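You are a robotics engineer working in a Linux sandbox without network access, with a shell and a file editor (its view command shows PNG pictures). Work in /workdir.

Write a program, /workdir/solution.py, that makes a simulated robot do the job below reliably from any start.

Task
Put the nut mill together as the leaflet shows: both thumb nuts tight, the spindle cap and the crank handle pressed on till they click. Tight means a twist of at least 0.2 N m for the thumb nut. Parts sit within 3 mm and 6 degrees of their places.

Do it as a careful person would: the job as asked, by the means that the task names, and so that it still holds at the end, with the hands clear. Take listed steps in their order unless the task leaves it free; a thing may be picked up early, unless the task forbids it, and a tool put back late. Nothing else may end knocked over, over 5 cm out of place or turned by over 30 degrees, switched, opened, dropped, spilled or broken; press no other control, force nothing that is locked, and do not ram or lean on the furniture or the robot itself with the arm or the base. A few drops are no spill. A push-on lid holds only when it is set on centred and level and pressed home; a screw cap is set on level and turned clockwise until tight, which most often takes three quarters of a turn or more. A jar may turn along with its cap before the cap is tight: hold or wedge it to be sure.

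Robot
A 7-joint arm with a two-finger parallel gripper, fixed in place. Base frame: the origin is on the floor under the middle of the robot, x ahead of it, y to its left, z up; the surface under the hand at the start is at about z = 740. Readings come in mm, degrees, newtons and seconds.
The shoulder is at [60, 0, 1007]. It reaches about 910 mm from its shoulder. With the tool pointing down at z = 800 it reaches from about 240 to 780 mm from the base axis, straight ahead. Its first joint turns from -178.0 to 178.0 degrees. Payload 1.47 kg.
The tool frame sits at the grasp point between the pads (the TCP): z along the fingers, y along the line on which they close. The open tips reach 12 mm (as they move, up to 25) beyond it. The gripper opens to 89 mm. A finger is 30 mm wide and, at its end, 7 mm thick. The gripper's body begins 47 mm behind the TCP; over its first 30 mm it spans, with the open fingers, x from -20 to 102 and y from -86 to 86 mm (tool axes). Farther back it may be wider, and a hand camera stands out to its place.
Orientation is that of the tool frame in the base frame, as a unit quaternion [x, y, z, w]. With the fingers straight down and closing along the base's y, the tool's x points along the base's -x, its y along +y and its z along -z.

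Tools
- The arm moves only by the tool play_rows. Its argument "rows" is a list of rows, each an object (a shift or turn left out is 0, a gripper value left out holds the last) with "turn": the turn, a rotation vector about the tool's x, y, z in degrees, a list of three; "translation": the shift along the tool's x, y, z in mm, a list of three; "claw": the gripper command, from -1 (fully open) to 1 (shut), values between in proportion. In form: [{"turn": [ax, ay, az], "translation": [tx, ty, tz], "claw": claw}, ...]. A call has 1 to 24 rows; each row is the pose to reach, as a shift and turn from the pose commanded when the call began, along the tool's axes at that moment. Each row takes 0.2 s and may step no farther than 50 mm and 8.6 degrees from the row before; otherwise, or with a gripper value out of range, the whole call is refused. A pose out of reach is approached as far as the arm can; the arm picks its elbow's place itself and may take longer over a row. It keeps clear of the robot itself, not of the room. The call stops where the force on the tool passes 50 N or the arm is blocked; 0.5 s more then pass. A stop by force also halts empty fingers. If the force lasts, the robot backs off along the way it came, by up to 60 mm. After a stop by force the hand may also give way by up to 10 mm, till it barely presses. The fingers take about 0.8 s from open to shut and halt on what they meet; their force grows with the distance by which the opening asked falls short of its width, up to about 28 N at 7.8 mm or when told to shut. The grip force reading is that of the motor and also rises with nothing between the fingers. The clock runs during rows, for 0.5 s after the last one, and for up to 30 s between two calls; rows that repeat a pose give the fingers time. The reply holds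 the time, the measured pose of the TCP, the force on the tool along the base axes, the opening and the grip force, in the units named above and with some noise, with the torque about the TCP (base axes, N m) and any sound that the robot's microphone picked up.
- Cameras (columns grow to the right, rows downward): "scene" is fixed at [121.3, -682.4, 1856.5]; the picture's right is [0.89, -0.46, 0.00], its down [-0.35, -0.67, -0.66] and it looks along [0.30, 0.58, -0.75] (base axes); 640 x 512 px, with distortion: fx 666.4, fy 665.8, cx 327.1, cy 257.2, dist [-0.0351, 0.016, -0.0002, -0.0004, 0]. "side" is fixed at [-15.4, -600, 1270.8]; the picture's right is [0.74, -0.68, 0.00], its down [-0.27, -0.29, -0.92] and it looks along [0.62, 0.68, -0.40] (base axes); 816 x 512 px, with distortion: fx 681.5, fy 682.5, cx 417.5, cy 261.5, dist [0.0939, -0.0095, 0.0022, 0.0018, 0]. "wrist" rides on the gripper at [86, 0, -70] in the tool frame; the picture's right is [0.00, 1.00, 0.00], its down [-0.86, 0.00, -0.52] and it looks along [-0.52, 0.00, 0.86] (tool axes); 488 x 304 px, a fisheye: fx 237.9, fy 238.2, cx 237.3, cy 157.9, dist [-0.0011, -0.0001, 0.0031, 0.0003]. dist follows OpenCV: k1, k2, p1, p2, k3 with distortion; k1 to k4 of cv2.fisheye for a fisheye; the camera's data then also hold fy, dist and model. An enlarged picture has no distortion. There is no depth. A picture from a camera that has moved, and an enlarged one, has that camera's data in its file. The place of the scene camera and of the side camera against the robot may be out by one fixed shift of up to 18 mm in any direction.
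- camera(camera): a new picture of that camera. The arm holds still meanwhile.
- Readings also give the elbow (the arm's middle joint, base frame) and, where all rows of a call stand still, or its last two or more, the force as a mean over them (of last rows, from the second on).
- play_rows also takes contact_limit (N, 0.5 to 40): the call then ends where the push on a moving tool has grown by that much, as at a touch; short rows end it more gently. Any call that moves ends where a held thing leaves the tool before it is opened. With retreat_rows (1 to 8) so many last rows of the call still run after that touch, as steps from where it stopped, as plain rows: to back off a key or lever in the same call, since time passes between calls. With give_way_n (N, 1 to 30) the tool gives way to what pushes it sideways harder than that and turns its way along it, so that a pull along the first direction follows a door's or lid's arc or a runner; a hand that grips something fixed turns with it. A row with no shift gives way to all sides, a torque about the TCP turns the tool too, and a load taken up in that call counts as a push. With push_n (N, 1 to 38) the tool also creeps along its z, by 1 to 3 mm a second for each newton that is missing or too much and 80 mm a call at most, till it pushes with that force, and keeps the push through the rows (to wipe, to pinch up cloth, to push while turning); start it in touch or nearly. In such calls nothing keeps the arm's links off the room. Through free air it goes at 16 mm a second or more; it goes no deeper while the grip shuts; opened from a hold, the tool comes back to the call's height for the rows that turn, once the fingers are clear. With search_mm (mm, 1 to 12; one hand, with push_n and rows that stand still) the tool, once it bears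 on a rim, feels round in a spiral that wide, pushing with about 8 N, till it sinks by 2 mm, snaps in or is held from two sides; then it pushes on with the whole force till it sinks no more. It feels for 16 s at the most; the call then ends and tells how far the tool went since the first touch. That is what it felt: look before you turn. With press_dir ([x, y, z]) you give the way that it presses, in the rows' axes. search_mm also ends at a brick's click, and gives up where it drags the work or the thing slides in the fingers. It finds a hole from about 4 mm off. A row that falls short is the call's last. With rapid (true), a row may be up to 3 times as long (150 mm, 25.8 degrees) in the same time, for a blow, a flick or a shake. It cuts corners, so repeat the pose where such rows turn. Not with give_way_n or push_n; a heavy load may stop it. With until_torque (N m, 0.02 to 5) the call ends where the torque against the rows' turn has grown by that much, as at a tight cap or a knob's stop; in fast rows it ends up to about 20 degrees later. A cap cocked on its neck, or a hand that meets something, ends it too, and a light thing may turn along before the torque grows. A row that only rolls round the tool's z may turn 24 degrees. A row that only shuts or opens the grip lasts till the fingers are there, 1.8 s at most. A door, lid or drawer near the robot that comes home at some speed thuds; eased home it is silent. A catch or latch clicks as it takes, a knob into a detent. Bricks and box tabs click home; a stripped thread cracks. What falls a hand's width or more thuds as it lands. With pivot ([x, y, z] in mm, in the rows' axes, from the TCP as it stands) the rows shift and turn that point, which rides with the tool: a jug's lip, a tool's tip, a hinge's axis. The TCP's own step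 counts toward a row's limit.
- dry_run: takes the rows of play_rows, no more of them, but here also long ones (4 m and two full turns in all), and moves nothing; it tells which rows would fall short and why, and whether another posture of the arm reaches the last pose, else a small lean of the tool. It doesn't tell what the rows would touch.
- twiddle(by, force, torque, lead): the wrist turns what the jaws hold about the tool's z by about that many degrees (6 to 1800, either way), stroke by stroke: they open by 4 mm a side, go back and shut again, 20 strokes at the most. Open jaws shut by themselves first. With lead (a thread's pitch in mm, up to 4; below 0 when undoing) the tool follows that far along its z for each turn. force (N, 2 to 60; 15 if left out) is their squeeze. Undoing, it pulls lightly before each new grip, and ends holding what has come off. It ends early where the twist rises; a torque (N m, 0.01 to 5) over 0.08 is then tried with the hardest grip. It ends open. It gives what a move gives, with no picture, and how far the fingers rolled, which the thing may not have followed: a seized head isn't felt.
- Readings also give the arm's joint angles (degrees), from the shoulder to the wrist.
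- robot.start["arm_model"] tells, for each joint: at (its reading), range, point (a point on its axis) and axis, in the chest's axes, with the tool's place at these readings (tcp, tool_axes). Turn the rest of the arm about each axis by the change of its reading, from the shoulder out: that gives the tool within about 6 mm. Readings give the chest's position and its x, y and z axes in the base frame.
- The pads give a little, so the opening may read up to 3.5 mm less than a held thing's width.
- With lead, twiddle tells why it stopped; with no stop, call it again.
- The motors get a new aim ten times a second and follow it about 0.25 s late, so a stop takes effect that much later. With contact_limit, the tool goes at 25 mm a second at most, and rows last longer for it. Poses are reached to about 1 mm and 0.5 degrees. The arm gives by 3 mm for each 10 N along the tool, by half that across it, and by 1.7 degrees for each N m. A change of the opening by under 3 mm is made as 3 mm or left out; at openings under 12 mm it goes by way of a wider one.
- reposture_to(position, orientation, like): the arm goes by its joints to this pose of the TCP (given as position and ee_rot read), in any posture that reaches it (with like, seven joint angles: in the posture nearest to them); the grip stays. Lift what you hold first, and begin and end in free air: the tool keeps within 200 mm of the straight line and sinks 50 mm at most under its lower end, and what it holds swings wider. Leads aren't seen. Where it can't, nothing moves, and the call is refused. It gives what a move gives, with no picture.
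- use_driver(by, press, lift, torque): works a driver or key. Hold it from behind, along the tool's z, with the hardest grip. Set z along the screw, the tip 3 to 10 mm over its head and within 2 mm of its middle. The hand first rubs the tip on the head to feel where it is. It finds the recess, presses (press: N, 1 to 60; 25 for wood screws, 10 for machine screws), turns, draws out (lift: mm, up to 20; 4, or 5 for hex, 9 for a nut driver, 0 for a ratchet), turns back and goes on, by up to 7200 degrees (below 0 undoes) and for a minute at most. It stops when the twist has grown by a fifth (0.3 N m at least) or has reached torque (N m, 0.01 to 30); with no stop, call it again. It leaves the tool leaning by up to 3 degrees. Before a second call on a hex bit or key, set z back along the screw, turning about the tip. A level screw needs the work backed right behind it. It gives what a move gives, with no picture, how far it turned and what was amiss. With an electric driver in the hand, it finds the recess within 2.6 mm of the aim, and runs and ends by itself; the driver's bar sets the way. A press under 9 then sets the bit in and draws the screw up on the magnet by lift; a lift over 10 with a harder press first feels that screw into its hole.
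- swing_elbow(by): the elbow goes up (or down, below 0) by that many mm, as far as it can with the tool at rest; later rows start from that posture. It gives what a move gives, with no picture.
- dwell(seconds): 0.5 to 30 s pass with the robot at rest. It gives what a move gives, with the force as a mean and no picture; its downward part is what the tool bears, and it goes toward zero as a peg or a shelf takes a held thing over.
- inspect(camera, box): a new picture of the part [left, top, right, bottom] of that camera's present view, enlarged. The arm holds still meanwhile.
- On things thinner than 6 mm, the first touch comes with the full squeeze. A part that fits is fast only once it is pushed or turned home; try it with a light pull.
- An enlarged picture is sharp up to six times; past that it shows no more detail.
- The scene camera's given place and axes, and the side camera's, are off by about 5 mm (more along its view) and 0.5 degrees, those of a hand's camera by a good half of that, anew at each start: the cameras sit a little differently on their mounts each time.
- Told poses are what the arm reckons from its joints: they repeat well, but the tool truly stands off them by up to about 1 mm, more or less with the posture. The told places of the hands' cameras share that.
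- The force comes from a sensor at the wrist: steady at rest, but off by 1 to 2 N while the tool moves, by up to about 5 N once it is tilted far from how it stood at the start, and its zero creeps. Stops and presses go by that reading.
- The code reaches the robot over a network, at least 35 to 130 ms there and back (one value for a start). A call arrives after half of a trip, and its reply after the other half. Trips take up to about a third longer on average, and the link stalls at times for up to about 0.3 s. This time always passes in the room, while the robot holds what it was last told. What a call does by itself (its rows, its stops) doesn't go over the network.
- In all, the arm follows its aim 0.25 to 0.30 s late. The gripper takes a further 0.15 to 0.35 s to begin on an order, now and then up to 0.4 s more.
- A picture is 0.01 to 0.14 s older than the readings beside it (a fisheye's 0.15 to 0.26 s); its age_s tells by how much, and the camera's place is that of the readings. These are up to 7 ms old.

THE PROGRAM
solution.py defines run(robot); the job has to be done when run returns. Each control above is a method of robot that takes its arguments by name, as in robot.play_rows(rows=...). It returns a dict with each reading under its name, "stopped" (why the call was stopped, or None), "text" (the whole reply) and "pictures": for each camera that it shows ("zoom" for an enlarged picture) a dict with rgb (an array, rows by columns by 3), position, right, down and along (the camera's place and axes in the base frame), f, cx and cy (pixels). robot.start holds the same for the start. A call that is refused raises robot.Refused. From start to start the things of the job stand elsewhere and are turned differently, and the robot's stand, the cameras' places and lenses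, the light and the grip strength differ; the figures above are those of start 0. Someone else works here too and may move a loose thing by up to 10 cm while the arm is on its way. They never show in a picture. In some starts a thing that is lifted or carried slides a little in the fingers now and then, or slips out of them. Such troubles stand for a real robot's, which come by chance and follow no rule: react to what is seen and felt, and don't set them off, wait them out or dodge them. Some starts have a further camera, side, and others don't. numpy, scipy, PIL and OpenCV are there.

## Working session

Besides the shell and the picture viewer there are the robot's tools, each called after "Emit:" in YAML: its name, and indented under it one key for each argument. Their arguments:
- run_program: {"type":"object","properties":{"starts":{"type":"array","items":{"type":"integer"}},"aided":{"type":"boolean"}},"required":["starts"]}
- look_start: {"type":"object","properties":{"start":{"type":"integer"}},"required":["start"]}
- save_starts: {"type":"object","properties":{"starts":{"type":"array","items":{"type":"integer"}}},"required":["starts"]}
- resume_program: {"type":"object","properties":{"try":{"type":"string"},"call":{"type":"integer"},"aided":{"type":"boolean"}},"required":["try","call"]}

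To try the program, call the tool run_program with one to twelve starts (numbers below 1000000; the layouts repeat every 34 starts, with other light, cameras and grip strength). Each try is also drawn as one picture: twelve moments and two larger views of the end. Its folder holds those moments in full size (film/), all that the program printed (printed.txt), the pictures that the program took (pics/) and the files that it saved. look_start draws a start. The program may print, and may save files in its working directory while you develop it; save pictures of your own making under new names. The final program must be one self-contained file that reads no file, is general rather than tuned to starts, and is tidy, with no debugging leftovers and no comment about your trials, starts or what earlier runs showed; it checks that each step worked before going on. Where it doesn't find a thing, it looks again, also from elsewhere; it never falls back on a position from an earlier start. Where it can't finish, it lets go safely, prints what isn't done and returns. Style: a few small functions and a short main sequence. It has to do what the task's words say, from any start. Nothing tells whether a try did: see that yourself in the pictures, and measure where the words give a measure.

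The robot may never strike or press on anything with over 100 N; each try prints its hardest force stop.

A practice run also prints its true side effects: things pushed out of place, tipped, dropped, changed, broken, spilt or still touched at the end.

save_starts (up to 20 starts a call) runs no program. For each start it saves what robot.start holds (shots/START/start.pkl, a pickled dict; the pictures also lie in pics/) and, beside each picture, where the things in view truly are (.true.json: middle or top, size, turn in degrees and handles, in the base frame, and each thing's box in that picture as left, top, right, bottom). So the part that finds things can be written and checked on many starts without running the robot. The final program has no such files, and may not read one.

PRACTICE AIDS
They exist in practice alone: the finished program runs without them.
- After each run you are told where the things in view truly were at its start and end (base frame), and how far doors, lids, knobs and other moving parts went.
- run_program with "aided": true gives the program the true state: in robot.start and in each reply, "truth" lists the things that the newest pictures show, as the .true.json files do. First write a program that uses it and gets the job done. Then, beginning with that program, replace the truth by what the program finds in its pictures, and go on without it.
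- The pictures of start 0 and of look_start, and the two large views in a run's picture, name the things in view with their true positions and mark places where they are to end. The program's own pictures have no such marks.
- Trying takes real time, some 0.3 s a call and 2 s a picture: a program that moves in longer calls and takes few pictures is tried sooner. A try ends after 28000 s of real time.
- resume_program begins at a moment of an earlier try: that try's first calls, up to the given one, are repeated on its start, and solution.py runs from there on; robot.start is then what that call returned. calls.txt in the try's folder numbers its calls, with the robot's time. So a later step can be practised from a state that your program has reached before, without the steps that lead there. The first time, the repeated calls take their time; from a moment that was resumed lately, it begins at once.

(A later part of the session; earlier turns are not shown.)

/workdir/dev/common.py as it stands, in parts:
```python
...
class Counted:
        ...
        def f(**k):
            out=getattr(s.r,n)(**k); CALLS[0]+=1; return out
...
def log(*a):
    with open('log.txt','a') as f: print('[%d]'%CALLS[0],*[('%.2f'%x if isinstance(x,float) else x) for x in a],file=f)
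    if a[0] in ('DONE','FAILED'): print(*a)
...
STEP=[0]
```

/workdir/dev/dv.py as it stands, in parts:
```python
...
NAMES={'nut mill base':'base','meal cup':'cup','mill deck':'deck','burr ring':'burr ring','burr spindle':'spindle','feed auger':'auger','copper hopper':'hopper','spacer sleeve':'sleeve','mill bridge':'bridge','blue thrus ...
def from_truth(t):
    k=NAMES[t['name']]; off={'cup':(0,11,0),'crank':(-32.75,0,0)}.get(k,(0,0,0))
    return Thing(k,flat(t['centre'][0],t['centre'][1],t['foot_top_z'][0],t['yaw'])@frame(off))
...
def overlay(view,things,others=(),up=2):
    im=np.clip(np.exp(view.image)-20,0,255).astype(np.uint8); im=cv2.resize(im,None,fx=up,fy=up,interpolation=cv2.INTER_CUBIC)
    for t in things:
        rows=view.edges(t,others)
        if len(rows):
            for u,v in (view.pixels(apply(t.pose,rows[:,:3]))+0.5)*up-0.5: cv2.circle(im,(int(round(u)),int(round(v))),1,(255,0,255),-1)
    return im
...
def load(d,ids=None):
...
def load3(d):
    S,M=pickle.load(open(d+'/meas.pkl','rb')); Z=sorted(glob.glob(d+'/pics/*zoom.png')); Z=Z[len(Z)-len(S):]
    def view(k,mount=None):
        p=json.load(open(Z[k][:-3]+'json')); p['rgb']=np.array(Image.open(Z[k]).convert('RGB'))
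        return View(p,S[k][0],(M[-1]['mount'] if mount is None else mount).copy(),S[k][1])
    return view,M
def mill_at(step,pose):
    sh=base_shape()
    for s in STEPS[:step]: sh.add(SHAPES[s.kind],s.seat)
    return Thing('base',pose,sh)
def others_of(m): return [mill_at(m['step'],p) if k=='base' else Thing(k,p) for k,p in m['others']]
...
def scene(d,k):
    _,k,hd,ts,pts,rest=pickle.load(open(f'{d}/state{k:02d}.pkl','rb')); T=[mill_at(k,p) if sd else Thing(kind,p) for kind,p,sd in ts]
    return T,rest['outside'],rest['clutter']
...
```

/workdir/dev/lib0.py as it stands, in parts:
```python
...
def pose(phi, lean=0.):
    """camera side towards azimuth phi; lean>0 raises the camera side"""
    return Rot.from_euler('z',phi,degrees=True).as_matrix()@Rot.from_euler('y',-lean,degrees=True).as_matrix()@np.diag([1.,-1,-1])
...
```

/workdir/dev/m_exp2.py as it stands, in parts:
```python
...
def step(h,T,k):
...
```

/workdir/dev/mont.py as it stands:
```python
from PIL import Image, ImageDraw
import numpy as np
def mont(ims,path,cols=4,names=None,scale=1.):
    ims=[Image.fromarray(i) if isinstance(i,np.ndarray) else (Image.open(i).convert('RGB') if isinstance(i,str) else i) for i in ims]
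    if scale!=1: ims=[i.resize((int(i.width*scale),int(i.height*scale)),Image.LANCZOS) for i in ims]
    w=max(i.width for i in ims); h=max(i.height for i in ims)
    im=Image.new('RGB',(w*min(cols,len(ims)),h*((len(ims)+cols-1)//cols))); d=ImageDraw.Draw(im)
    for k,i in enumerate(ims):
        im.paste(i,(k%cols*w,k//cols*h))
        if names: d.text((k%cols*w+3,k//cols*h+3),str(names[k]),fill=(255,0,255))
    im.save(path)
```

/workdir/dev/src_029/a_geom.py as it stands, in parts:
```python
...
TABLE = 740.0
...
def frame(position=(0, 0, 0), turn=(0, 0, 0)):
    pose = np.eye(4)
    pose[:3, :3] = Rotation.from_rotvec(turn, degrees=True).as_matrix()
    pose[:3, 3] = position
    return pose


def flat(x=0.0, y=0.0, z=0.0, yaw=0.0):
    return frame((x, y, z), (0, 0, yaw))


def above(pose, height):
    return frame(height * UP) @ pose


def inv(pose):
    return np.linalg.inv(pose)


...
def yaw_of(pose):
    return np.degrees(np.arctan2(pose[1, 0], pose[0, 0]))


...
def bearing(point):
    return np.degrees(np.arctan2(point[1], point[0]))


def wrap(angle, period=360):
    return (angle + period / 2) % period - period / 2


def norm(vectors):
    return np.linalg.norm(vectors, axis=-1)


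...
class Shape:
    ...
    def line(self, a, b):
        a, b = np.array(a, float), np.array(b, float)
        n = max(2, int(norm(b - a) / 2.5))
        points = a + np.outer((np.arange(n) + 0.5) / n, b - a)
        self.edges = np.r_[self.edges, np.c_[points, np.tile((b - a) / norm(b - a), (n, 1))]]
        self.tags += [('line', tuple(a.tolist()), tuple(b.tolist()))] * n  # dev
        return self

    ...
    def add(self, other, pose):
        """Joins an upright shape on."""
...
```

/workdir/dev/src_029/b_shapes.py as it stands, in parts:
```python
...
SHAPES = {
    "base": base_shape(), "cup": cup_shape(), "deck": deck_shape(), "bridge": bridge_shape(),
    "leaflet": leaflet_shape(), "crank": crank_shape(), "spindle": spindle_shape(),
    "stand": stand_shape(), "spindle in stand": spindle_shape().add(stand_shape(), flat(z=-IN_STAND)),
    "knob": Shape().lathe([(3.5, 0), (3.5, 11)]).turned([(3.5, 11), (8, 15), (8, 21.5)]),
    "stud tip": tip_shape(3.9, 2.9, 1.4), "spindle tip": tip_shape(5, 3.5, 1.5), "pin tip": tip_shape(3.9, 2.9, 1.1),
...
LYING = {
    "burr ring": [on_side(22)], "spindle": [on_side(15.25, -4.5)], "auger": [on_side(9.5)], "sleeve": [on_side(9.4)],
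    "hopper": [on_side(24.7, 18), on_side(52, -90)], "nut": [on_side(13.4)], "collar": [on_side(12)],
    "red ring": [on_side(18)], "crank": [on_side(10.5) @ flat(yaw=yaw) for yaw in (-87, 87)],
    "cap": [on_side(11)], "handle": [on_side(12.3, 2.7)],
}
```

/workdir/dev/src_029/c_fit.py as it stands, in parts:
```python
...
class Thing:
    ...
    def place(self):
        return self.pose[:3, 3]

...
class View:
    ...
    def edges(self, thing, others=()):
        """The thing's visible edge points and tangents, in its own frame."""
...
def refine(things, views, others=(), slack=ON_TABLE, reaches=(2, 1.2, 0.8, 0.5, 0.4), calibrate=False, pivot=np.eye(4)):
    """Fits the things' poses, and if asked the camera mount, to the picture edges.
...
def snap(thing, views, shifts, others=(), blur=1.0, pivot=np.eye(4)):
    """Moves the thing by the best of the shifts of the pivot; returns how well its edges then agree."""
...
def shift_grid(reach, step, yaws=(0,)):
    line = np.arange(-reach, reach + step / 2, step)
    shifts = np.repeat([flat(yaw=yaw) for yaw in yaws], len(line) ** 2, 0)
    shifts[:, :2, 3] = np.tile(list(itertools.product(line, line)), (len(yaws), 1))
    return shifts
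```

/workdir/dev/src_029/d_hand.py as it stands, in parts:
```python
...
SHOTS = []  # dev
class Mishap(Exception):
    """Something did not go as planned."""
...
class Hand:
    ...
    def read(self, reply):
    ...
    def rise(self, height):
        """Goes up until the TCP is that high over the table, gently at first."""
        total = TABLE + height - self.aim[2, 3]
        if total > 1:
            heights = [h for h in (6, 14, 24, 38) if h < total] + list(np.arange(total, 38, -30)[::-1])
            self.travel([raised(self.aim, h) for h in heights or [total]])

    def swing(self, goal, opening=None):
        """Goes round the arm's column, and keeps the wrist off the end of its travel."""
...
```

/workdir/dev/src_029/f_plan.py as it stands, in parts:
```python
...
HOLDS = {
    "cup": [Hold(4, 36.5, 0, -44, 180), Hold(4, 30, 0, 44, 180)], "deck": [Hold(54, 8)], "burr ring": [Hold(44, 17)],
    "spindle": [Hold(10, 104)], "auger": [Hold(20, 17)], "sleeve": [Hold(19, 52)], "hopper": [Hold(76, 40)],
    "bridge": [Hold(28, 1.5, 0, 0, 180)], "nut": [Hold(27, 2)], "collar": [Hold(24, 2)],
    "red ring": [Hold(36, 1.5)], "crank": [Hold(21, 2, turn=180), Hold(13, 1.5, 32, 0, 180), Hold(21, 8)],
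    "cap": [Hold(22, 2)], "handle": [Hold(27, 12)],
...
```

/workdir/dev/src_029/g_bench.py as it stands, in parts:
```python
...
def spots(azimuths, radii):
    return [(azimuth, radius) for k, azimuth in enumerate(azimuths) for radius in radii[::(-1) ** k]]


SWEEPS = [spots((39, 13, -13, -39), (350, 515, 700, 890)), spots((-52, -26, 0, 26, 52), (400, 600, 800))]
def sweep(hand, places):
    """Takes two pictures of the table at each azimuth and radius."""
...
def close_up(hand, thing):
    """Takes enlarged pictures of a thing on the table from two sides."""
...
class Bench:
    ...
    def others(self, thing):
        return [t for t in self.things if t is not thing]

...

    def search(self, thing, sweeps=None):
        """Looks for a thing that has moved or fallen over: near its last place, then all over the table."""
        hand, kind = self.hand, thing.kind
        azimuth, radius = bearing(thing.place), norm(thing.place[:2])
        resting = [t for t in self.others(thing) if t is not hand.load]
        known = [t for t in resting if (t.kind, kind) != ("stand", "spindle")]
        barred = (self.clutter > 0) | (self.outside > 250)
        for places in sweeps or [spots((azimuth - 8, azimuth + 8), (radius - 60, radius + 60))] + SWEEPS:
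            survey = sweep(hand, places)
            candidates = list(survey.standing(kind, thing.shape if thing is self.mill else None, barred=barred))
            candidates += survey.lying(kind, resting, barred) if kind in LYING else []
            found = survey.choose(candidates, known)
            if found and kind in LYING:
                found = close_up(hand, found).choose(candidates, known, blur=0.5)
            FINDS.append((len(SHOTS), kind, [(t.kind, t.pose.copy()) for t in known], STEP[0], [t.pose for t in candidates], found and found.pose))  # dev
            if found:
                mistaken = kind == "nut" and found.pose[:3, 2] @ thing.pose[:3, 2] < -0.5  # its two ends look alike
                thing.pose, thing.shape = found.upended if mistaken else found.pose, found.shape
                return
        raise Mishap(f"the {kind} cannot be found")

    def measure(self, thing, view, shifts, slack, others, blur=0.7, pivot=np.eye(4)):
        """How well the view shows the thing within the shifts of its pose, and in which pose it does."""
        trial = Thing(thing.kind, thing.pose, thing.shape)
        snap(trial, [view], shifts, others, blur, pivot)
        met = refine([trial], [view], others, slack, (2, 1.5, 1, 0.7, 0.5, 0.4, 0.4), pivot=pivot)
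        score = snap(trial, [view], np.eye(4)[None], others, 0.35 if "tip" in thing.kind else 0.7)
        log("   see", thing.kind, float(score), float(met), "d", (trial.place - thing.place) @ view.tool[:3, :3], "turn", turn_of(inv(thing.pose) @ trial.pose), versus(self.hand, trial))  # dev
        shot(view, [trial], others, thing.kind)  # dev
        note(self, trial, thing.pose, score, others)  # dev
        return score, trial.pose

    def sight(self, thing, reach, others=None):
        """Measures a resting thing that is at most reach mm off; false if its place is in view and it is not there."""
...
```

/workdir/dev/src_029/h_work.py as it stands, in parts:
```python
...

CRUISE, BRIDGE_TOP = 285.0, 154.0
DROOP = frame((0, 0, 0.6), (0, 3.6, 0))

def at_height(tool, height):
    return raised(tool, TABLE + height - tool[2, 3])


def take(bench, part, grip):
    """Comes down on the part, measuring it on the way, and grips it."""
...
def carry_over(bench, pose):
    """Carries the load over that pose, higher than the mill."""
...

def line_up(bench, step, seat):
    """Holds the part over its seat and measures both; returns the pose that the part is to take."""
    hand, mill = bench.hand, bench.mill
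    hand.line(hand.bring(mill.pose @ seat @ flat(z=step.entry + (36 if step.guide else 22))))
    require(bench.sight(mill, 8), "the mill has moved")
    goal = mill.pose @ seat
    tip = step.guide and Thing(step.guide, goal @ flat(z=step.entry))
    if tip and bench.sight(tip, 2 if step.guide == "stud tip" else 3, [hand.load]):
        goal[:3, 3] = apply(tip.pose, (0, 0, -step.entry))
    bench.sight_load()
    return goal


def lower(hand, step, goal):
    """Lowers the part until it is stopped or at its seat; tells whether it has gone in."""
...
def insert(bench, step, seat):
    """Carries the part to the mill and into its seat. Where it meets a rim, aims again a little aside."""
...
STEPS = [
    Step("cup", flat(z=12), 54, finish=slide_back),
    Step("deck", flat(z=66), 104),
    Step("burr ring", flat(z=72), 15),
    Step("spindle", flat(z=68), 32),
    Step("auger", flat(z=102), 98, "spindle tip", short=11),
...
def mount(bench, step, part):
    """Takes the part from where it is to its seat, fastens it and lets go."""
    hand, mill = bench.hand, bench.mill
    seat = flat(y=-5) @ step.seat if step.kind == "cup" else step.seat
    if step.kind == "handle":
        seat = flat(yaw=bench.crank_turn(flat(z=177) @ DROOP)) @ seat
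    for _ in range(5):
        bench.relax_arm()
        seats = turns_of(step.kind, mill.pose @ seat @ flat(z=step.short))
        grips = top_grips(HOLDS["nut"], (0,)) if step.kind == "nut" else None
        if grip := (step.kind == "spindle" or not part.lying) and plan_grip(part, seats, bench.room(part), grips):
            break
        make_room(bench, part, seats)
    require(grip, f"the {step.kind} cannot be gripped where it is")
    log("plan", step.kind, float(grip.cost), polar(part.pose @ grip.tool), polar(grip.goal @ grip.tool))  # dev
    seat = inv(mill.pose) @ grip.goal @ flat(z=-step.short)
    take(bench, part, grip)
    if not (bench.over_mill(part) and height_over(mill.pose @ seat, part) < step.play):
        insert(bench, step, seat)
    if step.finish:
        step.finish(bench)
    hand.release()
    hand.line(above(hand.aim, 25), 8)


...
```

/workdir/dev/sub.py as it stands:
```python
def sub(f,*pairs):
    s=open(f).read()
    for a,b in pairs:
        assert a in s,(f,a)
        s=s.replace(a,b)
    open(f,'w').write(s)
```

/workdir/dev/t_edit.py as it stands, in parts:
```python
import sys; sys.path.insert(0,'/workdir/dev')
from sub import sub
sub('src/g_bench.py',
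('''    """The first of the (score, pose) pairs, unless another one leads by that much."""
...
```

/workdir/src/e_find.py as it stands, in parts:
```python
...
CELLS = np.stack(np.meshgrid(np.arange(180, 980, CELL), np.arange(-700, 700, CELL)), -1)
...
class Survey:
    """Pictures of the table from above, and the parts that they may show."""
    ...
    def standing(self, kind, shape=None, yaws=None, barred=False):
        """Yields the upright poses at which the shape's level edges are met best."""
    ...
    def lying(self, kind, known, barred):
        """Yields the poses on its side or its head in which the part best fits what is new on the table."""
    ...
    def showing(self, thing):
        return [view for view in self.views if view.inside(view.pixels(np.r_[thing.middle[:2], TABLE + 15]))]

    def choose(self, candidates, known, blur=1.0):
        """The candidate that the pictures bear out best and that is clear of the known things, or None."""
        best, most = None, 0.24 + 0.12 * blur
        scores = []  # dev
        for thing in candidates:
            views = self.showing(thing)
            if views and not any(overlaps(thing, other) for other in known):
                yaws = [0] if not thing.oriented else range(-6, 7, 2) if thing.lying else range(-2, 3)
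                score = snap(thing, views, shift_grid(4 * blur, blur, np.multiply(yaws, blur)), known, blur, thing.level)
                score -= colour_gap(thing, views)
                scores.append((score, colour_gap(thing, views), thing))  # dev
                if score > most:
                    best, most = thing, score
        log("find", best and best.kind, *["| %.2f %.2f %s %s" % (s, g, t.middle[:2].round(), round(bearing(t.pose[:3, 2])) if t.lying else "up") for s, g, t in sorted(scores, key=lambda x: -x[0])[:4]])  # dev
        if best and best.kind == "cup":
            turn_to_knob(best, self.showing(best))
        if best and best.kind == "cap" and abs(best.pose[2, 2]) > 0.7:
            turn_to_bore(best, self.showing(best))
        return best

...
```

```bash
cd /workdir; awk '/=== step 1 /,/=== step 2 /' runs/029_start18/log.txt | cut -c1-170 | grep -v '>' | head -90
```

```text
[92] === step 1 t 151.90
[92] plan deck 9.44 [ 26.75 790.83 772.51   5.85   8.  ] [ 17.15 585.55 838.51  33.7    8.  ]
[94]    see deck 0.81 0.72 d [0.17 0.23 0.02] turn [-0.   -0.    0.09] err [ 0.2  0.8 -0. ] t0
[94]    see deck 0.81 0.72 d [0.17 0.22 0.02] turn [-0.   -0.    0.09] err [ 0.2  0.8 -0. ] t0
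[96]    see deck 0.68 0.81 d [ 0.25 -0.25  0.03] turn [-0.   -0.    0.06] err [ 0.3  1.1 -0. ] t0
[99]       feel False left [-0.21  0.04  0.39] f [ 0.43 -0.02 -0.32] 65.70
[100]    see deck 0.72 0.83 d [-0.21 -0.35 -0.03] turn [-0.   -0.   -0.02] err [-0.1  1.3 -0. ] t0
[101]    grasped 53.60 [ 0.53 -0.07 -0.15]
[104]    see deck 0.72 0.86 d [-0.11 -0.47  0.3 ] turn [-0.13 -0.02  0.05] err [ 0.3  0.6 -0.4] t0
[104]    see deck 0.72 0.88 d [-0.12 -0.49  0.32] turn [-0.14  0.    0.09] err [ 0.2  0.6 -0.4] t0
[105]    see base 0.71 0.89 d [-0.23  1.59 -0.04] turn [ 0.   -0.    0.78] err [ 1.4 -0.7  0. ] t0
[105]    see base 0.68 0.92 d [0.08 0.19 0.01] turn [-0.    0.   -0.35] err [0.5 0.4 0. ] t0
[107]    see base 0.69 0.87 d [ 0.55 -0.39  0.08] turn [ 0.   -0.    0.03] err [ 1.4 -0.   0. ] t0
[107]    see base 0.69 0.87 d [ 0.4  -0.73  0.06] turn [ 0.   -0.    0.04] err [1.1 0.1 0. ] t0
[108]    see deck 0.72 0.88 d [-0.08 -0.05  0.06] turn [-0.04  0.01  0.05] err [-0.   0.8 -0.4] t0
[108]    see deck 0.72 0.88 d [-0.1  -0.11  0.12] turn [-0.04  0.07  0.15] err [-0.1  0.8 -0.4] t0
[111]       feel True left [-0.15  0.99  1.12] f [-0.23  1.88 -4.39] 53.20
[113]       feel False left [0.75 0.99 1.32] f [ 0.15  3.93 -3.15] 53.20
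[115]       feel True left [ 1.15  2.09 91.02] f [ 3.96  6.05 -7.24] 53.20
[117]       feel True left [ 1.15  1.99 91.02] f [ 2.59  4.04 -5.11] 53.20
[117]    lowered to 96.52
[119]       feel False left [-0.7  -2.8  -0.08] f [ 0.47  0.05 -4.26] 53.20
[121]    see base 0.70 0.91 d [-0.02 -1.55  0.  ] turn [-0.   -0.   -1.16] err [0.2 0.9 0. ] t0
[121]    see base 0.70 0.91 d [-0.03 -1.55  0.  ] turn [-0.   -0.   -1.16] err [0.2 0.9 0. ] t0
[122]    see deck 0.45 0.48 d [-0.08  0.16  0.31] turn [0.01 0.1  0.44] err [-0.3  1.3  9.9] t8
[122]    see deck 0.47 0.51 d [-0.61  0.48  3.58] turn [0.21 0.14 1.09] err [-0.1  1.   6.6] t8
[125]       feel True left [-0.81 -2.6   6.  ] f [ 0.48 -0.55 -2.69] 53.20
[127]       feel True left [ 0.09 -1.6   5.7 ] f [ 2.25  0.35 -2.69] 53.20
[127]    lowered to 103.71
[129]       feel False left [-1.1  -0.4  -0.69] f [ 0.28 -0.1  -4.79] 53.20
[131]    see base 0.70 0.88 d [-0.19  2.16 -0.03] turn [0.   0.   1.17] err [ 1.8 -0.6  0. ] t0
[131]    see base 0.70 0.89 d [-0.18  2.12 -0.03] turn [0.   0.   1.16] err [ 1.7 -0.6  0. ] t0
[132]    see deck 0.69 0.90 d [-0.09 -0.33  0.31] turn [ 0.53 -0.19  2.14] err [0.3 0.8 1.1] t1
[132]    see deck 0.69 0.90 d [-0.11 -0.33  0.38] turn [ 0.52 -0.13  2.13] err [0.3 0.8 1. ] t1
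[135]       feel False left [-0.93  0.87  1.36] f [ 1.17  2.03 -1.28] 53.20
[137]       feel True left [-0.13  2.47 88.46] f [ 5.49  5.83 -5.46] 52.80
[139]       feel True left [-0.23  2.47 88.46] f [ 4.52  4.81 -4.17] 52.80
[139]    lowered to 93.96
[141]       feel False left [-0.4   0.1  -2.14] f [ 5.86  4.99 -7.47] 52.80
[143]    see base 0.72 0.90 d [-0.43 -2.67 -0.07] turn [-0.   -0.   -0.61] err [-0.6  0.8  0. ] t0
[143]    see base 0.72 0.94 d [-0.02 -2.16 -0.01] turn [-0.   -0.   -0.76] err [0.1 0.8 0. ] t0
[144]    see deck 0.37 0.46 d [-0.06  0.24  0.34] turn [-0.01  0.06 -0.71] err [ 0.1  0.9 15.6] t13
[144]    see deck 0.36 0.46 d [-0.25  0.37  1.85] turn [ 0.02 -0.09 -0.36] err [ 0.2  0.9 14.1] t13
[147]       feel True left [-1.08 -1.52  5.77] f [ 0.03 -0.15 -2.64] 52.80
[149]       feel True left [-0.98 -1.32  5.77] f [ 0.69 -0.3  -2.55] 52.80
[149]    lowered to 103.78
[151]       feel False left [-0.2  -0.3  -0.02] f [ 0.05 -0.11 -4.37] 52.80
[153]    see base 0.72 0.88 d [0.16 1.63 0.03] turn [0.   0.   0.89] err [ 0.8 -0.1  0. ] t0
[153]    see base 0.72 0.87 d [0.16 1.65 0.03] turn [0.  0.  0.9] err [ 0.8 -0.1  0. ] t0
[154]    see deck 0.69 0.90 d [-0.03 -0.21  0.24] turn [ 0.03 -0.06  1.72] err [-0.3  0.9 -0.3] t0
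[154]    see deck 0.69 0.90 d [-0.04 -0.22  0.27] turn [ 0.04 -0.04  1.74] err [-0.3  0.9 -0.3] t0
[157]       feel True left [-0.22  0.34  5.19] f [ 0.64 -0.05 -2.6 ] 52.80
[159]       feel True left [-0.22  0.34  5.19] f [ 0.62 -0.05 -2.58] 52.80
[159]    lowered to 103.19
[161]       feel False left [-0.3  -0.6  -0.21] f [ 0.38 -0.46 -4.36] 52.80
[163]    see base 0.75 0.85 d [0.26 0.5  0.04] turn [-0.   -0.    0.03] err [ 1.3 -0.3  0. ] t0
[163]    see base 0.75 0.85 d [0.26 0.5  0.04] turn [-0.   -0.    0.03] err [ 1.3 -0.3  0. ] t0
[164]    see deck 0.67 0.90 d [-0.06  0.02 -0.19] turn [ 0.11  0.3  -0.06] err [-0.1  1.2 -0.2] t0
[164]    see deck 0.68 0.82 d [-0.12 -0.14  0.18] turn [0.17 0.25 0.02] err [-0.2  1.3 -0.6] t0
[167]       feel True left [-0.17  0.07  2.57] f [ 0.32  0.78 -4.4 ] 52.80
[169]       feel False left [0.73 0.07 1.77] f [ 0.68  3.   -3.61] 52.80
[171]       feel True left [ 1.03  1.97 89.57] f [ 1.65  4.79 -4.99] 52.80
[173]       feel True left [ 0.73  2.17 88.57] f [ 1.49  4.8  -5.29] 52.80
[173]    lowered to 94.07
[175]       feel False left [-0.5  -3.    0.07] f [ 0.34 -0.24 -4.41] 52.80
[176] MISHAP the deck does not go in True hand at [  0.09   0.38 214.  ] TRUE [  0.8   1.1 165. ] tilt 12 yaw 1.0
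[179]    see deck 0.41 0.48 d [-0.18  0.35  1.07] turn [ 0.13 -0.05 -1.27] err [-0.1  0.5 14.6] t12
[179]    see deck 0.38 0.47 d [-0.25  0.26  1.66] turn [ 0.07 -0.11 -0.77] err [-0.2  0.6 14. ] t12
[181]    see deck 0.46 0.52 d [ 0.11  0.18 -0.97] turn [-0.05  0.07 -0.64] err [ 0.5  1.1 15.1] t12
[181]    see deck 0.45 0.50 d [ 0.21 -0.08 -1.66] turn [-0.05  0.05 -0.91] err [ 0.3  1.3 15.8] t12
[183]       feel False left [-0.98 -2.47 -0.33] f [ 0.34 -0.73 -2.72] 52.80
[185]       feel True left [-0.78 -2.67  1.07] f [-0.1  -0.46 -2.8 ] 52.80
[187]       feel False left [-0.28 -0.37  1.17] f [ 0.25 -1.14 -0.46] 52.80
[203] find deck | 0.77 0.00 [706. 356.] up | 0.47 0.00 [698. 360.] up | 0.36 0.00 [709. 366.] up
[203] plan deck 9.49 [ 26.76 790.97 772.51   8.24   8.  ] [ 17.06 586.31 838.51  34.93   8.  ]
[205]    see deck 0.80 0.77 d [ 1.11 -0.65  0.15] turn [-0.    0.    0.14] err [0.5 1.2 0. ] t0
[205]    see deck 0.80 0.77 d [ 1.12 -0.66  0.15] turn [-0.    0.    0.14] err [0.5 1.2 0. ] t0
[207]    see deck 0.69 0.80 d [-0.6   0.33 -0.08] turn [-0.   -0.    0.09] err [ 0.2  0.6 -0. ] t0
[210]       feel False left [-0.28  0.07 -0.21] f [ 0.07 -0.19 -0.27] 65.70
[211]    see deck 0.72 0.81 d [-0.02 -0.24 -0.  ] turn [-0.   -0.    0.02] err [ 0.1  0.7 -0. ] t0
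[212]    grasped 53.60 [-0.03 -0.17  0.03]
[215]    see deck 0.70 0.89 d [-0.15 -0.37  0.56] turn [-0.15  0.    0.13] err [ 0.2  0.7 -0.2] t0
[215]    see deck 0.70 0.88 d [-0.15 -0.4   0.58] turn [-0.15  0.02  0.18] err [ 0.1  0.7 -0.2] t0
[216]    see base 0.67 0.93 d [-0.9  -1.63 -0.14] turn [-0.   -0.   -1.26] err [-0.5  0.   0. ] t0
[216]    see base 0.68 0.93 d [-0.95 -1.7  -0.14] turn [-0.   -0.   -1.23] err [-0.6  0.   0. ] t0
[218]    see base 0.68 0.90 d [0.23 0.99 0.03] turn [ 0.   -0.    1.28] err [ 0.4 -0.4  0. ] t0
[218]    see base 0.67 0.89 d [-0.37 -0.13 -0.05] turn [ 0.   -0.    1.37] err [-0.8 -0.2  0. ] t0
[219]    see deck 0.70 0.89 d [-0.08  0.01  0.06] turn [-0.09  0.04  0.05] err [-0.5  1.   0.3] t1
[219]    see deck 0.71 0.88 d [-0.1  -0.04  0.13] turn [-0.07  0.09  0.13] err [-0.6  1.   0.2] t1
[222]       feel True left [0.84 0.99 3.05] f [ 0.12  2.29 -5.04] 53.60
```

```bash
cd /workdir; cat > dev/t_x.py <<'E'
import os; os.environ['OMP_NUM_THREADS']='1'; os.environ['OPENBLAS_NUM_THREADS']='1'
from dv import *
cv2.setNumThreads(1)
def meas(thing,view,shifts,slack,others,blur):
    t=Thing(thing.kind,thing.pose,thing.shape); pv=thing.level
    snap(t,[view],shifts,others,blur,pv); refine([t],[view],others,slack,(2,1.5,1,.7,.5,.4,.4),pivot=pv)
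    return snap(t,[view],np.eye(4)[None],others,0.7),t.pose
def one(d):
    view,M=load3(d); out=[]; seen=set()
    if not os.path.exists(d+'/state00.pkl'): return out
    for i,m in enumerate(M):
        if m['kind']!='base' or m['step'] not in (1,8) or m['shot'] in seen or not m['truth']: continue
        seen.add(m['shot']); kind=STEPS[m['step']].kind
        O=others_of(m); L=[o for o in O if o.kind==kind][0]
        h=L.place[2]-TABLE-STEPS[m['step']].seat[2,3]-STEPS[m['step']].entry
        if h>30: continue
        nxt=[x for x in M[i:i+5] if x['kind']==kind and x['shot']==m['shot']+1]
        tr={NAMES.get(x['name']):x for x in m['truth']}
        if not nxt or kind not in tr or 'base' not in tr or tr[kind]['tilt']>2: continue
        le=(max(nxt,key=lambda x:x['score'])['after'][:3,3]-from_truth(tr[kind]).place)[:2]; tb=from_truth(tr['base'])
        start=scene(d,m['step'])[0][0]; v=view(m['shot'],m['mount']); y0=yaw_of(scene(d,0)[0][0].pose)
        start.pose=flat(*start.place,y0)
        R=[]
        old=max([x for x in M if x['shot']==m['shot']],key=lambda x:x['score'])
        for s,p in ((old['score'],old['after']),meas(start,v,shift_grid(3,3/8),(30,30,1e-3,1e-4,1e-4,1e-3),O,0.6)):
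            R+= [s,*((p[:3,3]-tb.place)[:2]-le),wrap(yaw_of(p)-y0)]
        out.append((int(d.split('start')[1]),m['step'],*R,wrap(yaw_of(tb.pose)-y0)))
    return out
if __name__=='__main__':
    from multiprocessing import Pool
    with Pool(2) as p: R=np.array(sum(p.map(one,sorted(glob.glob('runs/029_start*'))+sorted(glob.glob('runs/025_start*'))+sorted(glob.glob('runs/023_start*'))),[]))
    pickle.dump(R,open('/tmp/R.pkl','wb'))
    for s in (1,8):
        r=R[R[:,1]==s]; print(s,len(r),'rms',np.sqrt((r[:,2:]**2).mean(0)), 'p95',np.percentile(norm(r[:,3:5]),[50,90,100]),np.percentile(norm(r[:,7:9]),[50,90,100]))
    print(R[(norm(R[:,3:5])>1.1)|(norm(R[:,7:9])>1.1)|(abs(R[:,5])>0.5)])
E
time python3 dev/t_x.py
```

```text
1 47 rms [0.68 1.24 1.05 0.53 0.67 1.08 0.86 0.   0.35] p95 [1.24 2.58 3.15] [0.97 2.37 3.14]
8 36 rms [0.63 0.94 3.12 0.31 0.64 0.91 0.61 0.   0.3 ] p95 [0.99 7.69 8.42] [0.86 1.67 1.77]
[[17.    8.    0.67 -0.39  0.57 -0.54  0.64 -0.38  0.32 -0.   -0.31]
 [18.    1.    0.69  1.12 -0.73  0.92  0.7   0.58  0.29 -0.    0.25]
 [18.    1.    0.7   1.42 -1.37  0.92  0.68  0.57 -0.31 -0.    0.25]
 [18.    1.    0.72  1.05 -1.07  1.21  0.7   0.09  0.13 -0.    0.25]
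 [18.    1.    0.75  1.58 -1.52  1.24  0.72  0.5  -0.15  0.    0.25]
 [18.    1.    0.68  0.98 -1.45  1.26  0.68  0.36 -0.46  0.    0.25]
 [18.    8.    0.66 -0.45 -1.39  0.45  0.65 -0.66 -1.47  0.    0.25]
 [19.    1.    0.7  -1.47  0.77 -0.18  0.7  -1.49  0.7  -0.   -0.51]
 [19.    1.    0.69 -1.09  0.56 -0.22  0.68 -1.12  0.4  -0.   -0.51]
 [19.    1.    0.69 -1.48  0.67 -0.21  0.68 -1.5   0.53 -0.   -0.51]
 [19.    1.    0.68 -1.5   0.38 -0.17  0.67 -1.52  0.25 -0.   -0.51]
 [20.    1.    0.69 -3.1   0.54 -0.29  0.69 -3.11  0.47 -0.   -0.42]
 [20.    1.    0.68 -2.35 -0.18 -0.25  0.66 -0.61 -1.26 -0.   -0.42]
 [20.    1.    0.69 -2.91  0.19 -0.27  0.64 -1.02 -0.06 -0.   -0.42]
 [20.    1.    0.69 -2.43 -0.41 -0.11  0.69 -2.34 -0.11 -0.   -0.42]
 [20.    1.    0.69 -2.39  0.32 -0.24  0.69 -2.4   0.28 -0.   -0.42]
 [21.    1.    0.69  0.21 -0.18  1.15  0.67 -0.73 -1.06  0.    0.06]
 [23.    1.    0.73  0.75 -0.4  -0.44  0.71  1.23 -1.08 -0.   -0.6 ]
 [79.    1.    0.65 -1.63 -0.73  0.1   0.64 -1.67 -0.75  0.   -0.11]
 [79.    8.    0.67 -1.29 -0.31 -0.06  0.66 -1.27 -0.27 -0.   -0.11]
 [80.    1.    0.67 -0.53  1.63  0.17  0.62 -0.06  0.32  0.   -0.19]
 [39.    1.    0.62  0.17 -2.36 -0.15  0.6  -1.07 -2.3   0.   -0.3 ]
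 [44.    8.    0.65  0.75 -0.87 -0.25  0.66  0.88 -0.88 -0.   -0.38]
 [47.    1.    0.58  1.2   1.58 -0.06  0.6   1.18 -0.51 -0.    0.32]
 [47.    1.    0.64  0.59  1.48  0.06  0.65  0.27 -0.49  0.    0.32]
 [47.    8.    0.58  1.6  -0.42  0.15  0.58  1.48 -0.43  0.    0.32]
 [49.    1.    0.62  0.99  0.75  0.22  0.62  0.78 -0.85  0.    0.45]
 [50.    8.    0.47  1.76 -7.78  0.15  0.54  1.58  0.65  0.   -0.28]
 [50.    8.    0.51  1.61 -8.27  0.16  0.56  1.46  0.76  0.   -0.28]
 [50.    8.    0.51  1.39 -7.54 -0.84  0.53  1.48  0.98  0.   -0.28]
 [50.    8.    0.4   0.7  -5.63 -0.79  0.53  0.81  0.91  0.   -0.28]
 [50.    8.    0.43  1.81 -8.02  0.09  0.55  1.61  0.52  0.   -0.28]
 [50.    8.    0.5   1.59 -7.56  0.1   0.57  1.42  0.94  0.   -0.28]
 [50.    8.    0.56  1.23  0.2   0.02  0.57  1.26  0.2   0.   -0.28]
 [70.    8.    0.71 -1.16  0.76 -0.28  0.7  -1.19  0.75 -0.   -0.55]
 [71.    1.    0.73  0.48 -0.93 -1.05  0.71 -0.02 -0.   -0.   -0.02]
 [76.    1.    0.73 -1.89 -0.15  0.1   0.75 -0.48  0.96  0.    0.1 ]
 [34.    1.    0.69  0.28 -0.17  0.87  0.66 -0.01 -1.06  0.   -0.2 ]
 [34.    8.    0.66  1.15 -0.34  0.17  0.67  1.12 -0.38  0.   -0.2 ]
 [36.    8.    0.69 -1.6   0.08  0.18  0.69 -1.6   0.18  0.   -0.41]
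 [37.    1.    0.72 -0.99  0.55  0.3   0.72 -0.59  0.54  0.    0.01]
 [38.    1.    0.72  0.26 -1.54  0.04  0.71  0.26 -1.54  0.    0.01]
 [38.    8.    0.69  1.07 -1.01  0.88  0.69  0.45 -0.11  0.    0.01]
 [39.    1.    0.61 -0.97 -2.82  0.62  0.58 -1.6  -1.3   0.   -0.32]
 [39.    1.    0.62 -0.83 -2.61  0.53  0.59 -1.51 -2.58  0.   -0.32]
 [39.    1.    0.62  1.46 -2.33 -0.16  0.61  0.85 -2.29 -0.   -0.32]
 [40.    8.    0.71  1.25  0.11  0.06  0.71  1.29  0.1   0.    0.26]
 [41.    8.    0.59  0.8  -1.01 -0.13  0.58  0.81 -1.01 -0.   -0.45]
 [42.    1.    0.66 -1.2  -0.09  1.35  0.63 -0.61  0.1   0.    0.06]
 [42.    8.    0.57  0.22 -1.08  0.19  0.57  0.32 -1.08  0.    0.06]
 [43.    1.    0.67  0.55 -0.47  0.19  0.64 -1.99 -0.53  0.   -0.18]]
real	0m20.546s
user	0m36.501s
sys	0m0.781s
```

```bash
cd /workdir; cat > /tmp/e.py <<'E'
import sys; sys.path.insert(0,'/workdir/dev')
from sub import sub
sub('src/h_work.py',
('''CRUISE, BRIDGE_TOP = 285.0, 154.0
''','''CRUISE, BRIDGE_TOP, BROAD = 285.0, 154.0, ("deck", "bridge")
'''),
('''def line_up(bench, step, seat):
''','''def preview(bench, step, grip):
    """Measures the mill from where the hand is going to hold a part so broad that it hides the mill."""
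    tool = above(grip.goal @ grip.tool, step.entry + 22)
    bench.hand.swing(at_height(tool, CRUISE), 89)
    bench.hand.line(tool)
    bench.sight(bench.mill, 8)
    bench.hand.rise(CRUISE)


def line_up(bench, step, seat):
'''),
('''    hand, mill = bench.hand, bench.mill
    carry_over(bench, mill.pose @ seat)
    if not bench.sight(mill, 8):
        bench.search(mill)
        carry_over(bench, mill.pose @ seat)
    for aside in ((0, 0, 0), (0, 0, 0), (0.9, 0, 0), (-0.9, 0, 0), (0, 0.9, 0), (0, -0.9, 0)):
        goal = frame(hand.aim[:3, :3] @ aside) @ line_up(bench, step, seat)
''','''    hand, mill = bench.hand, bench.mill
    foreseen = mill.pose @ seat
    carry_over(bench, foreseen)
    if not bench.sight(mill, 8):
        bench.search(mill)
        carry_over(bench, mill.pose @ seat)
    for k, aside in enumerate(((0, 0, 0), (0, 0, 0), (0.9, 0, 0), (-0.9, 0, 0), (0, 0.9, 0), (0, -0.9, 0))):
        goal = frame(hand.aim[:3, :3] @ aside) @ line_up(bench, step, seat)
        if k == 0 and step.kind in BROAD and norm((goal - foreseen)[:3, 3]) < 4:
            log("   foreseen", (inv(foreseen) @ goal)[:3, 3], float(yaw_of(inv(foreseen) @ goal)))  # dev
            goal = foreseen
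'''),
('''    seat = inv(mill.pose) @ grip.goal @ flat(z=-step.short)
    take(bench, part, grip)
''','''    seat = inv(mill.pose) @ grip.goal @ flat(z=-step.short)
    if step.kind in BROAD:
        preview(bench, step, grip)
    take(bench, part, grip)
'''))
sub('src/e_find.py',
('''        """The candidate that the pictures bear out best and that is clear of the known things, or None."""
        best, most = None, 0.24 + 0.12 * blur
''','''        """The candidate that the pictures bear out best and that is near the known things but clear of them, or None."""
        best, most = None, -np.inf
'''),
('''                if score > most:
                    best, most = thing, score
''','''                worth = score - max(0, min((norm(thing.middle - other.middle) for other in known), default=0) - 150) / 1500
                if score > 0.24 + 0.12 * blur and worth > most:
                    best, most = thing, worth
'''),
('''    def choose(self, candidates, known, blur=1.0):
''','''    def lacks(self, thing, others):
        """Whether the thing's place is in plain view and the thing is not there."""
        views = [view for view in self.showing(thing) if len(view.edges(thing, others)) > 0.6 * len(view.edges(thing)) > 20]
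        score = snap(Thing(thing.kind, thing.pose, thing.shape), views, shift_grid(2, 1), others, pivot=thing.level)
        if views: log("   there?", thing.kind, len(views), float(score))  # dev
        return len(views) > 1 and score < 0.3

    def choose(self, candidates, known, blur=1.0):
'''))
s=open('src/g_bench.py').read()
a=s.index('    def search(self'); b=s.index('    def measure(self')
s=s[:a]+'''    def search(self, thing, sweeps=None):
        """Looks for a thing that has moved or fallen over: near its last place, then all over the table."""
        azimuth, radius = bearing(thing.place), norm(thing.place[:2])
        resting = [t for t in self.others(thing) if t is not self.hand.load]
        for places in sweeps or [spots((azimuth - 8, azimuth + 8), (radius - 60, radius + 60))] + SWEEPS:
            survey = sweep(self.hand, places)
            pushed = [t for t in resting if t.kind in HOLDS and survey.lacks(t, resting)]
            still = [t for t in resting if t not in pushed]
            if self.find(thing, survey, still, (self.clutter > 0) | (self.outside > 250)):
                for other in pushed:
                    self.find(other, survey, still + [thing], norm(CELLS - other.place[:2]) > 120)
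                return
        raise Mishap(f"the {thing.kind} cannot be found")

    def find(self, thing, survey, resting, barred):
        """Takes the thing's pose from the survey, and checks it from nearer if the thing can fall over."""
        kind, known = thing.kind, [t for t in resting if (t.kind, thing.kind) != ("stand", "spindle")]
        shape, yaws = (thing.shape, yaw_of(thing.pose) + np.arange(-44, 45, 4)) if thing is self.mill else (None, None)
        candidates = list(survey.standing(kind, shape, yaws, barred))
        candidates += survey.lying(kind, resting, barred) if kind in LYING else []
        found = survey.choose(candidates, known)
        if found and kind in LYING:
            found = close_up(self.hand, found).choose(candidates, known, blur=0.5)
        FINDS.append((len(SHOTS), kind, [(t.kind, t.pose.copy()) for t in known], STEP[0], [t.pose for t in candidates], found and found.pose))  # dev
        if found:
            mistaken = kind == "nut" and found.pose[:3, 2] @ thing.pose[:3, 2] < -0.5  # its two ends look alike
            thing.pose, thing.shape = found.upended if mistaken else found.pose, found.shape
        return found

'''+s[b:]
open('src/g_bench.py','w').write(s)
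E
python3 /tmp/e.py; grep -c . runs/029_start19/log.txt; grep -n 'find \|MISHAP\|FAILED' runs/029_start19/log.txt | tail -8 | cut -c1-220; python3 - <<'E'
import pickle
for d in ('runs/029_start19','runs/029_start81','runs/029_start23','runs/029_start80','runs/029_start20'):
    print(d,[(f[0],f[1],f[3],f[5] is not None) for f in pickle.load(open('/workdir/'+d+'/finds.pkl','rb'))])
E
```

```text
115
17:[60] find crank | 0.59 0.00 [728. -97.] up | 0.28 0.02 [684. 680.] up | 0.11 0.14 [645. 685.] up
18:[60] find handle | 0.68 0.00 [700. -21.] up | 0.48 0.00 [543. 586.] up | 0.47 0.00 [545. 534.] up | 0.43 0.00 [546. 482.] up
19:[60] find cap | 0.73 0.00 [ 743. -167.] up | 0.27 0.24 [545. 532.] up | 0.26 0.20 [546. 424.] up | 0.26 0.21 [607. 590.] up
111:[174] MISHAP the part has slipped out of the fingers False hand at [122.21 160.94 235.6 ] TRUE [148.3  91.    0. ] tilt 180 yaw 29.0
112:[189] find None | 0.30 0.00 [461.  18.] 177 | 0.30 0.00 [461.  18.] 177 | 0.30 0.00 [452.  21.] 114 | 0.30 0.00 [452.  21.] 114
113:[237] find None | 0.32 0.00 [458.  10.] 94 | 0.30 0.00 [456.  11.] -93 | 0.30 0.00 [456.  11.] -95 | 0.30 0.00 [457.  11.] 89
114:[282] find None | 0.33 0.00 [ 931. -276.] -147 | 0.31 0.00 [ 932. -279.] 31 | 0.29 0.00 [ 191. -158.] -34 | 0.28 0.01 [ 210. -170.] up
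115:[282] FAILED the burr ring cannot be found
runs/029_start19 [(71, 'burr ring', 2, False), (103, 'burr ring', 2, False), (133, 'burr ring', 2, False)]
runs/029_start81 [(50, 'cup', 0, True), (60, 'cup', 0, True), (70, 'cup', 0, True), (80, 'cup', 0, True), (90, 'cup', 0, True), (100, 'cup', 0, True), (110, 'cup', 0, True), (120, 'cup', 0, True), (130, 'cup', 0, True), (140, 'cup', 0, True), (150, 'cup', 0, True), (160, 'cup', 0, True)]
runs/029_start23 [(55, 'deck', 1, True), (127, 'bridge', 8, True), (148, 'nut', 9, True), (163, 'nut', 9, True), (178, 'nut', 9, True), (223, 'red ring', 12, True)]
runs/029_start80 [(167, 'crank', 13, True), (182, 'crank', 13, True)]
runs/029_start20 [(118, 'hopper', 7, True)]
```

```bash
cd /workdir; cat > dev/t_x.py <<'E'
import os; os.environ['OMP_NUM_THREADS']='1'; os.environ['OPENBLAS_NUM_THREADS']='1'
from dv import *
import dv
cv2.setNumThreads(1)
def one(d):
    if not os.path.exists(d+'/finds.pkl'): return []
    view,M=load3(d); out=[]; last=None
    for n,kind,known,step,cands,found in pickle.load(open(d+'/finds.pkl','rb'))[:6]:
        if last and found is None and n-last<40: continue
        last=n
        end=n-(2 if found is not None and kind in LYING else 0)
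        sv=Survey([view(k) for k in range(end-8,end)])
        K=[mill_at(step,p) if k=='base' else Thing(k,p,SHAPES['spindle in stand'] if k=='spindle' and step<3 else None) for k,p in known]
        dv.log=lambda *a: out.append((d[5:],n,kind,*a[1:])) if a[0]=='   there?' else None
        for t in K:
            if t.kind in HOLDS: sv.lacks(t,K)
    return out
if __name__=='__main__':
    from multiprocessing import Pool
    with Pool(2) as p: R=sum(p.map(one,sorted(glob.glob('runs/029_start*'))+sorted(glob.glob('runs/02[345]_start*'))),[])
    R=[r for r in R if r[4]>1]
    print(len(R),np.percentile([r[5] for r in R],[1,5,25,50]))
    for r in sorted(R,key=lambda r:r[5])[:25]: print(r[:5],'%.2f'%r[5])
E
time python3 dev/t_x.py
```

```text
537 [0. 0. 0. 0.]
('029_start18', 71, 'deck', 'hopper', 2) 0.00
('029_start18', 71, 'deck', 'bridge', 3) 0.00
('029_start18', 71, 'deck', 'red ring', 2) 0.00
('029_start18', 71, 'deck', 'nut', 2) 0.00
('029_start18', 71, 'deck', 'spindle', 4) 0.00
('029_start18', 71, 'deck', 'sleeve', 4) 0.00
('029_start18', 71, 'deck', 'handle', 3) 0.00
('029_start18', 71, 'deck', 'cap', 2) 0.00
('029_start19', 71, 'burr ring', 'hopper', 4) 0.00
('029_start19', 71, 'burr ring', 'bridge', 3) 0.00
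('029_start19', 71, 'burr ring', 'red ring', 4) 0.00
('029_start19', 71, 'burr ring', 'nut', 4) 0.00
('029_start19', 71, 'burr ring', 'nut', 4) 0.00
('029_start19', 71, 'burr ring', 'collar', 4) 0.00
('029_start19', 71, 'burr ring', 'spindle', 2) 0.00
('029_start19', 71, 'burr ring', 'sleeve', 2) 0.00
('029_start19', 71, 'burr ring', 'auger', 2) 0.00
('029_start19', 71, 'burr ring', 'crank', 2) 0.00
('029_start19', 71, 'burr ring', 'handle', 2) 0.00
('029_start19', 133, 'burr ring', 'bridge', 3) 0.00
('029_start19', 133, 'burr ring', 'nut', 2) 0.00
('029_start19', 133, 'burr ring', 'nut', 2) 0.00
('029_start19', 133, 'burr ring', 'collar', 2) 0.00
('029_start20', 118, 'hopper', 'bridge', 4) 0.00
('029_start20', 118, 'hopper', 'nut', 2) 0.00
real	0m25.787s
user	0m40.203s
sys	0m1.272s
```

```bash
cd /workdir; cat > /tmp/e.py <<'E'
import sys; sys.path.insert(0,'/workdir/dev')
from sub import sub
sub('src/e_find.py',
('''        views = [view for view in self.showing(thing) if len(view.edges(thing, others)) > 0.6''','''        others = [t for t in others if t is not thing]
        views = [view for view in self.showing(thing) if len(view.edges(thing, others)) > 0.6'''))
E
python3 /tmp/e.py; time python3 dev/t_x.py
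```

```text
537 [0.01 0.14 0.68 0.77]
('029_start22', 90, 'cup', 'nut', 6) -0.02
('029_start22', 117, 'cup', 'nut', 5) -0.01
('029_start22', 63, 'cup', 'burr ring', 4) -0.00
('029_start22', 171, 'cup', 'nut', 6) -0.00
('029_start22', 117, 'cup', 'burr ring', 4) 0.00
('029_start22', 198, 'cup', 'collar', 2) 0.00
('029_start22', 90, 'cup', 'burr ring', 4) 0.01
('029_start22', 171, 'cup', 'burr ring', 5) 0.01
('029_start22', 144, 'cup', 'burr ring', 5) 0.01
('029_start22', 198, 'cup', 'handle', 5) 0.01
('029_start22', 117, 'cup', 'nut', 8) 0.02
('029_start22', 63, 'cup', 'nut', 8) 0.03
('029_start22', 198, 'cup', 'nut', 6) 0.03
('029_start22', 198, 'cup', 'burr ring', 5) 0.03
('029_start22', 90, 'cup', 'nut', 8) 0.04
('029_start22', 117, 'cup', 'handle', 5) 0.04
('029_start22', 63, 'cup', 'nut', 5) 0.04
('029_start22', 144, 'cup', 'nut', 6) 0.04
('029_start22', 171, 'cup', 'nut', 7) 0.05
('029_start22', 144, 'cup', 'nut', 7) 0.06
('029_start22', 90, 'cup', 'deck', 2) 0.07
('029_start22', 144, 'cup', 'handle', 5) 0.07
('029_start22', 171, 'cup', 'handle', 5) 0.07
('029_start19', 71, 'burr ring', 'collar', 4) 0.08
('029_start22', 198, 'cup', 'nut', 7) 0.08
real	0m25.725s
user	0m44.620s
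sys	0m1.063s
```

```bash
cd /workdir; sed -i "s/R=\[r for r in R if r\[4\]>1\]/R=[r for r in R if r[4]>1 and r[0]!='029_start22']/" dev/t_x.py; python3 dev/t_x.py; cat > dev/t_y.py <<'E'
from dv import *
d='runs/029_start22'; view,M=load3(d)
n,kind,known,step,cands,found=pickle.load(open(d+'/finds.pkl','rb'))[0]
K=[mill_at(step,p) if k=='base' else Thing(k,p) for k,p in known]
mont([overlay(view(k),K,K,up=1) for k in range(n-8,n)],'/tmp/a.png',4,scale=0.6)
E
python3 dev/t_y.py; grep -n 'MISHAP\|find cup' runs/029_start22/log.txt | head -4 | cut -c1-200
```

```text
511 [0.49 0.59 0.7  0.78]
('029_start19', 71, 'burr ring', 'collar', 4) 0.08
('029_start19', 133, 'burr ring', 'collar', 2) 0.16
('024_start69', 68, 'cap', 'crank', 5) 0.45
('025_start49', 84, 'auger', 'cap', 4) 0.48
('024_start69', 113, 'cap', 'crank', 2) 0.49
('024_start69', 98, 'cap', 'crank', 2) 0.49
('024_start69', 83, 'cap', 'crank', 2) 0.49
('023_start39', 137, 'nut', 'crank', 3) 0.50
('023_start37', 132, 'nut', 'crank', 4) 0.52
('023_start39', 150, 'nut', 'crank', 3) 0.52
('024_start75', 71, 'sleeve', 'auger', 4) 0.54
('025_start39', 107, 'hopper', 'crank', 2) 0.54
('025_start49', 157, 'bridge', 'cap', 4) 0.54
('029_start23', 55, 'deck', 'auger', 2) 0.55
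('025_start70', 167, 'red ring', 'crank', 4) 0.55
('025_start71', 147, 'nut', 'crank', 2) 0.56
('025_start39', 120, 'hopper', 'crank', 2) 0.56
('025_start49', 146, 'bridge', 'cap', 4) 0.57
('023_start42', 169, 'red ring', 'crank', 2) 0.57
('024_start74', 51, 'hopper', 'crank', 4) 0.57
('025_start71', 160, 'nut', 'crank', 2) 0.58
('024_start77', 86, 'cap', 'crank', 4) 0.58
('025_start49', 124, 'hopper', 'cap', 2) 0.58
('029_start23', 55, 'deck', 'spindle', 4) 0.58
('024_start72', 111, 'hopper', 'burr ring', 4) 0.58
3:[60] find cup | 0.68 0.00 [428. 272.] up | 0.41 0.00 [427. 282.] up | 0.38 0.00 [428. 242.] up | 0.35 0.00 [438. 272.] up
82:[136] MISHAP the cup does not go in True hand at [ -0.1  -46.83 136.8 ] TRUE [-0.6  1.  75. ] tilt 1 yaw -180.0
90:[163] find cup | 0.73 0.00 [428. 273.] up | 0.38 0.00 [438. 273.] up | 0.36 0.00 [428. 244.] up | 0.34 0.01 [427. 284.] up
151:[237] MISHAP the cup does not go in True hand at [ -1.16 -47.27 137.6 ] TRUE [ 0.3  2.  75. ] tilt 1 yaw -180.0
```

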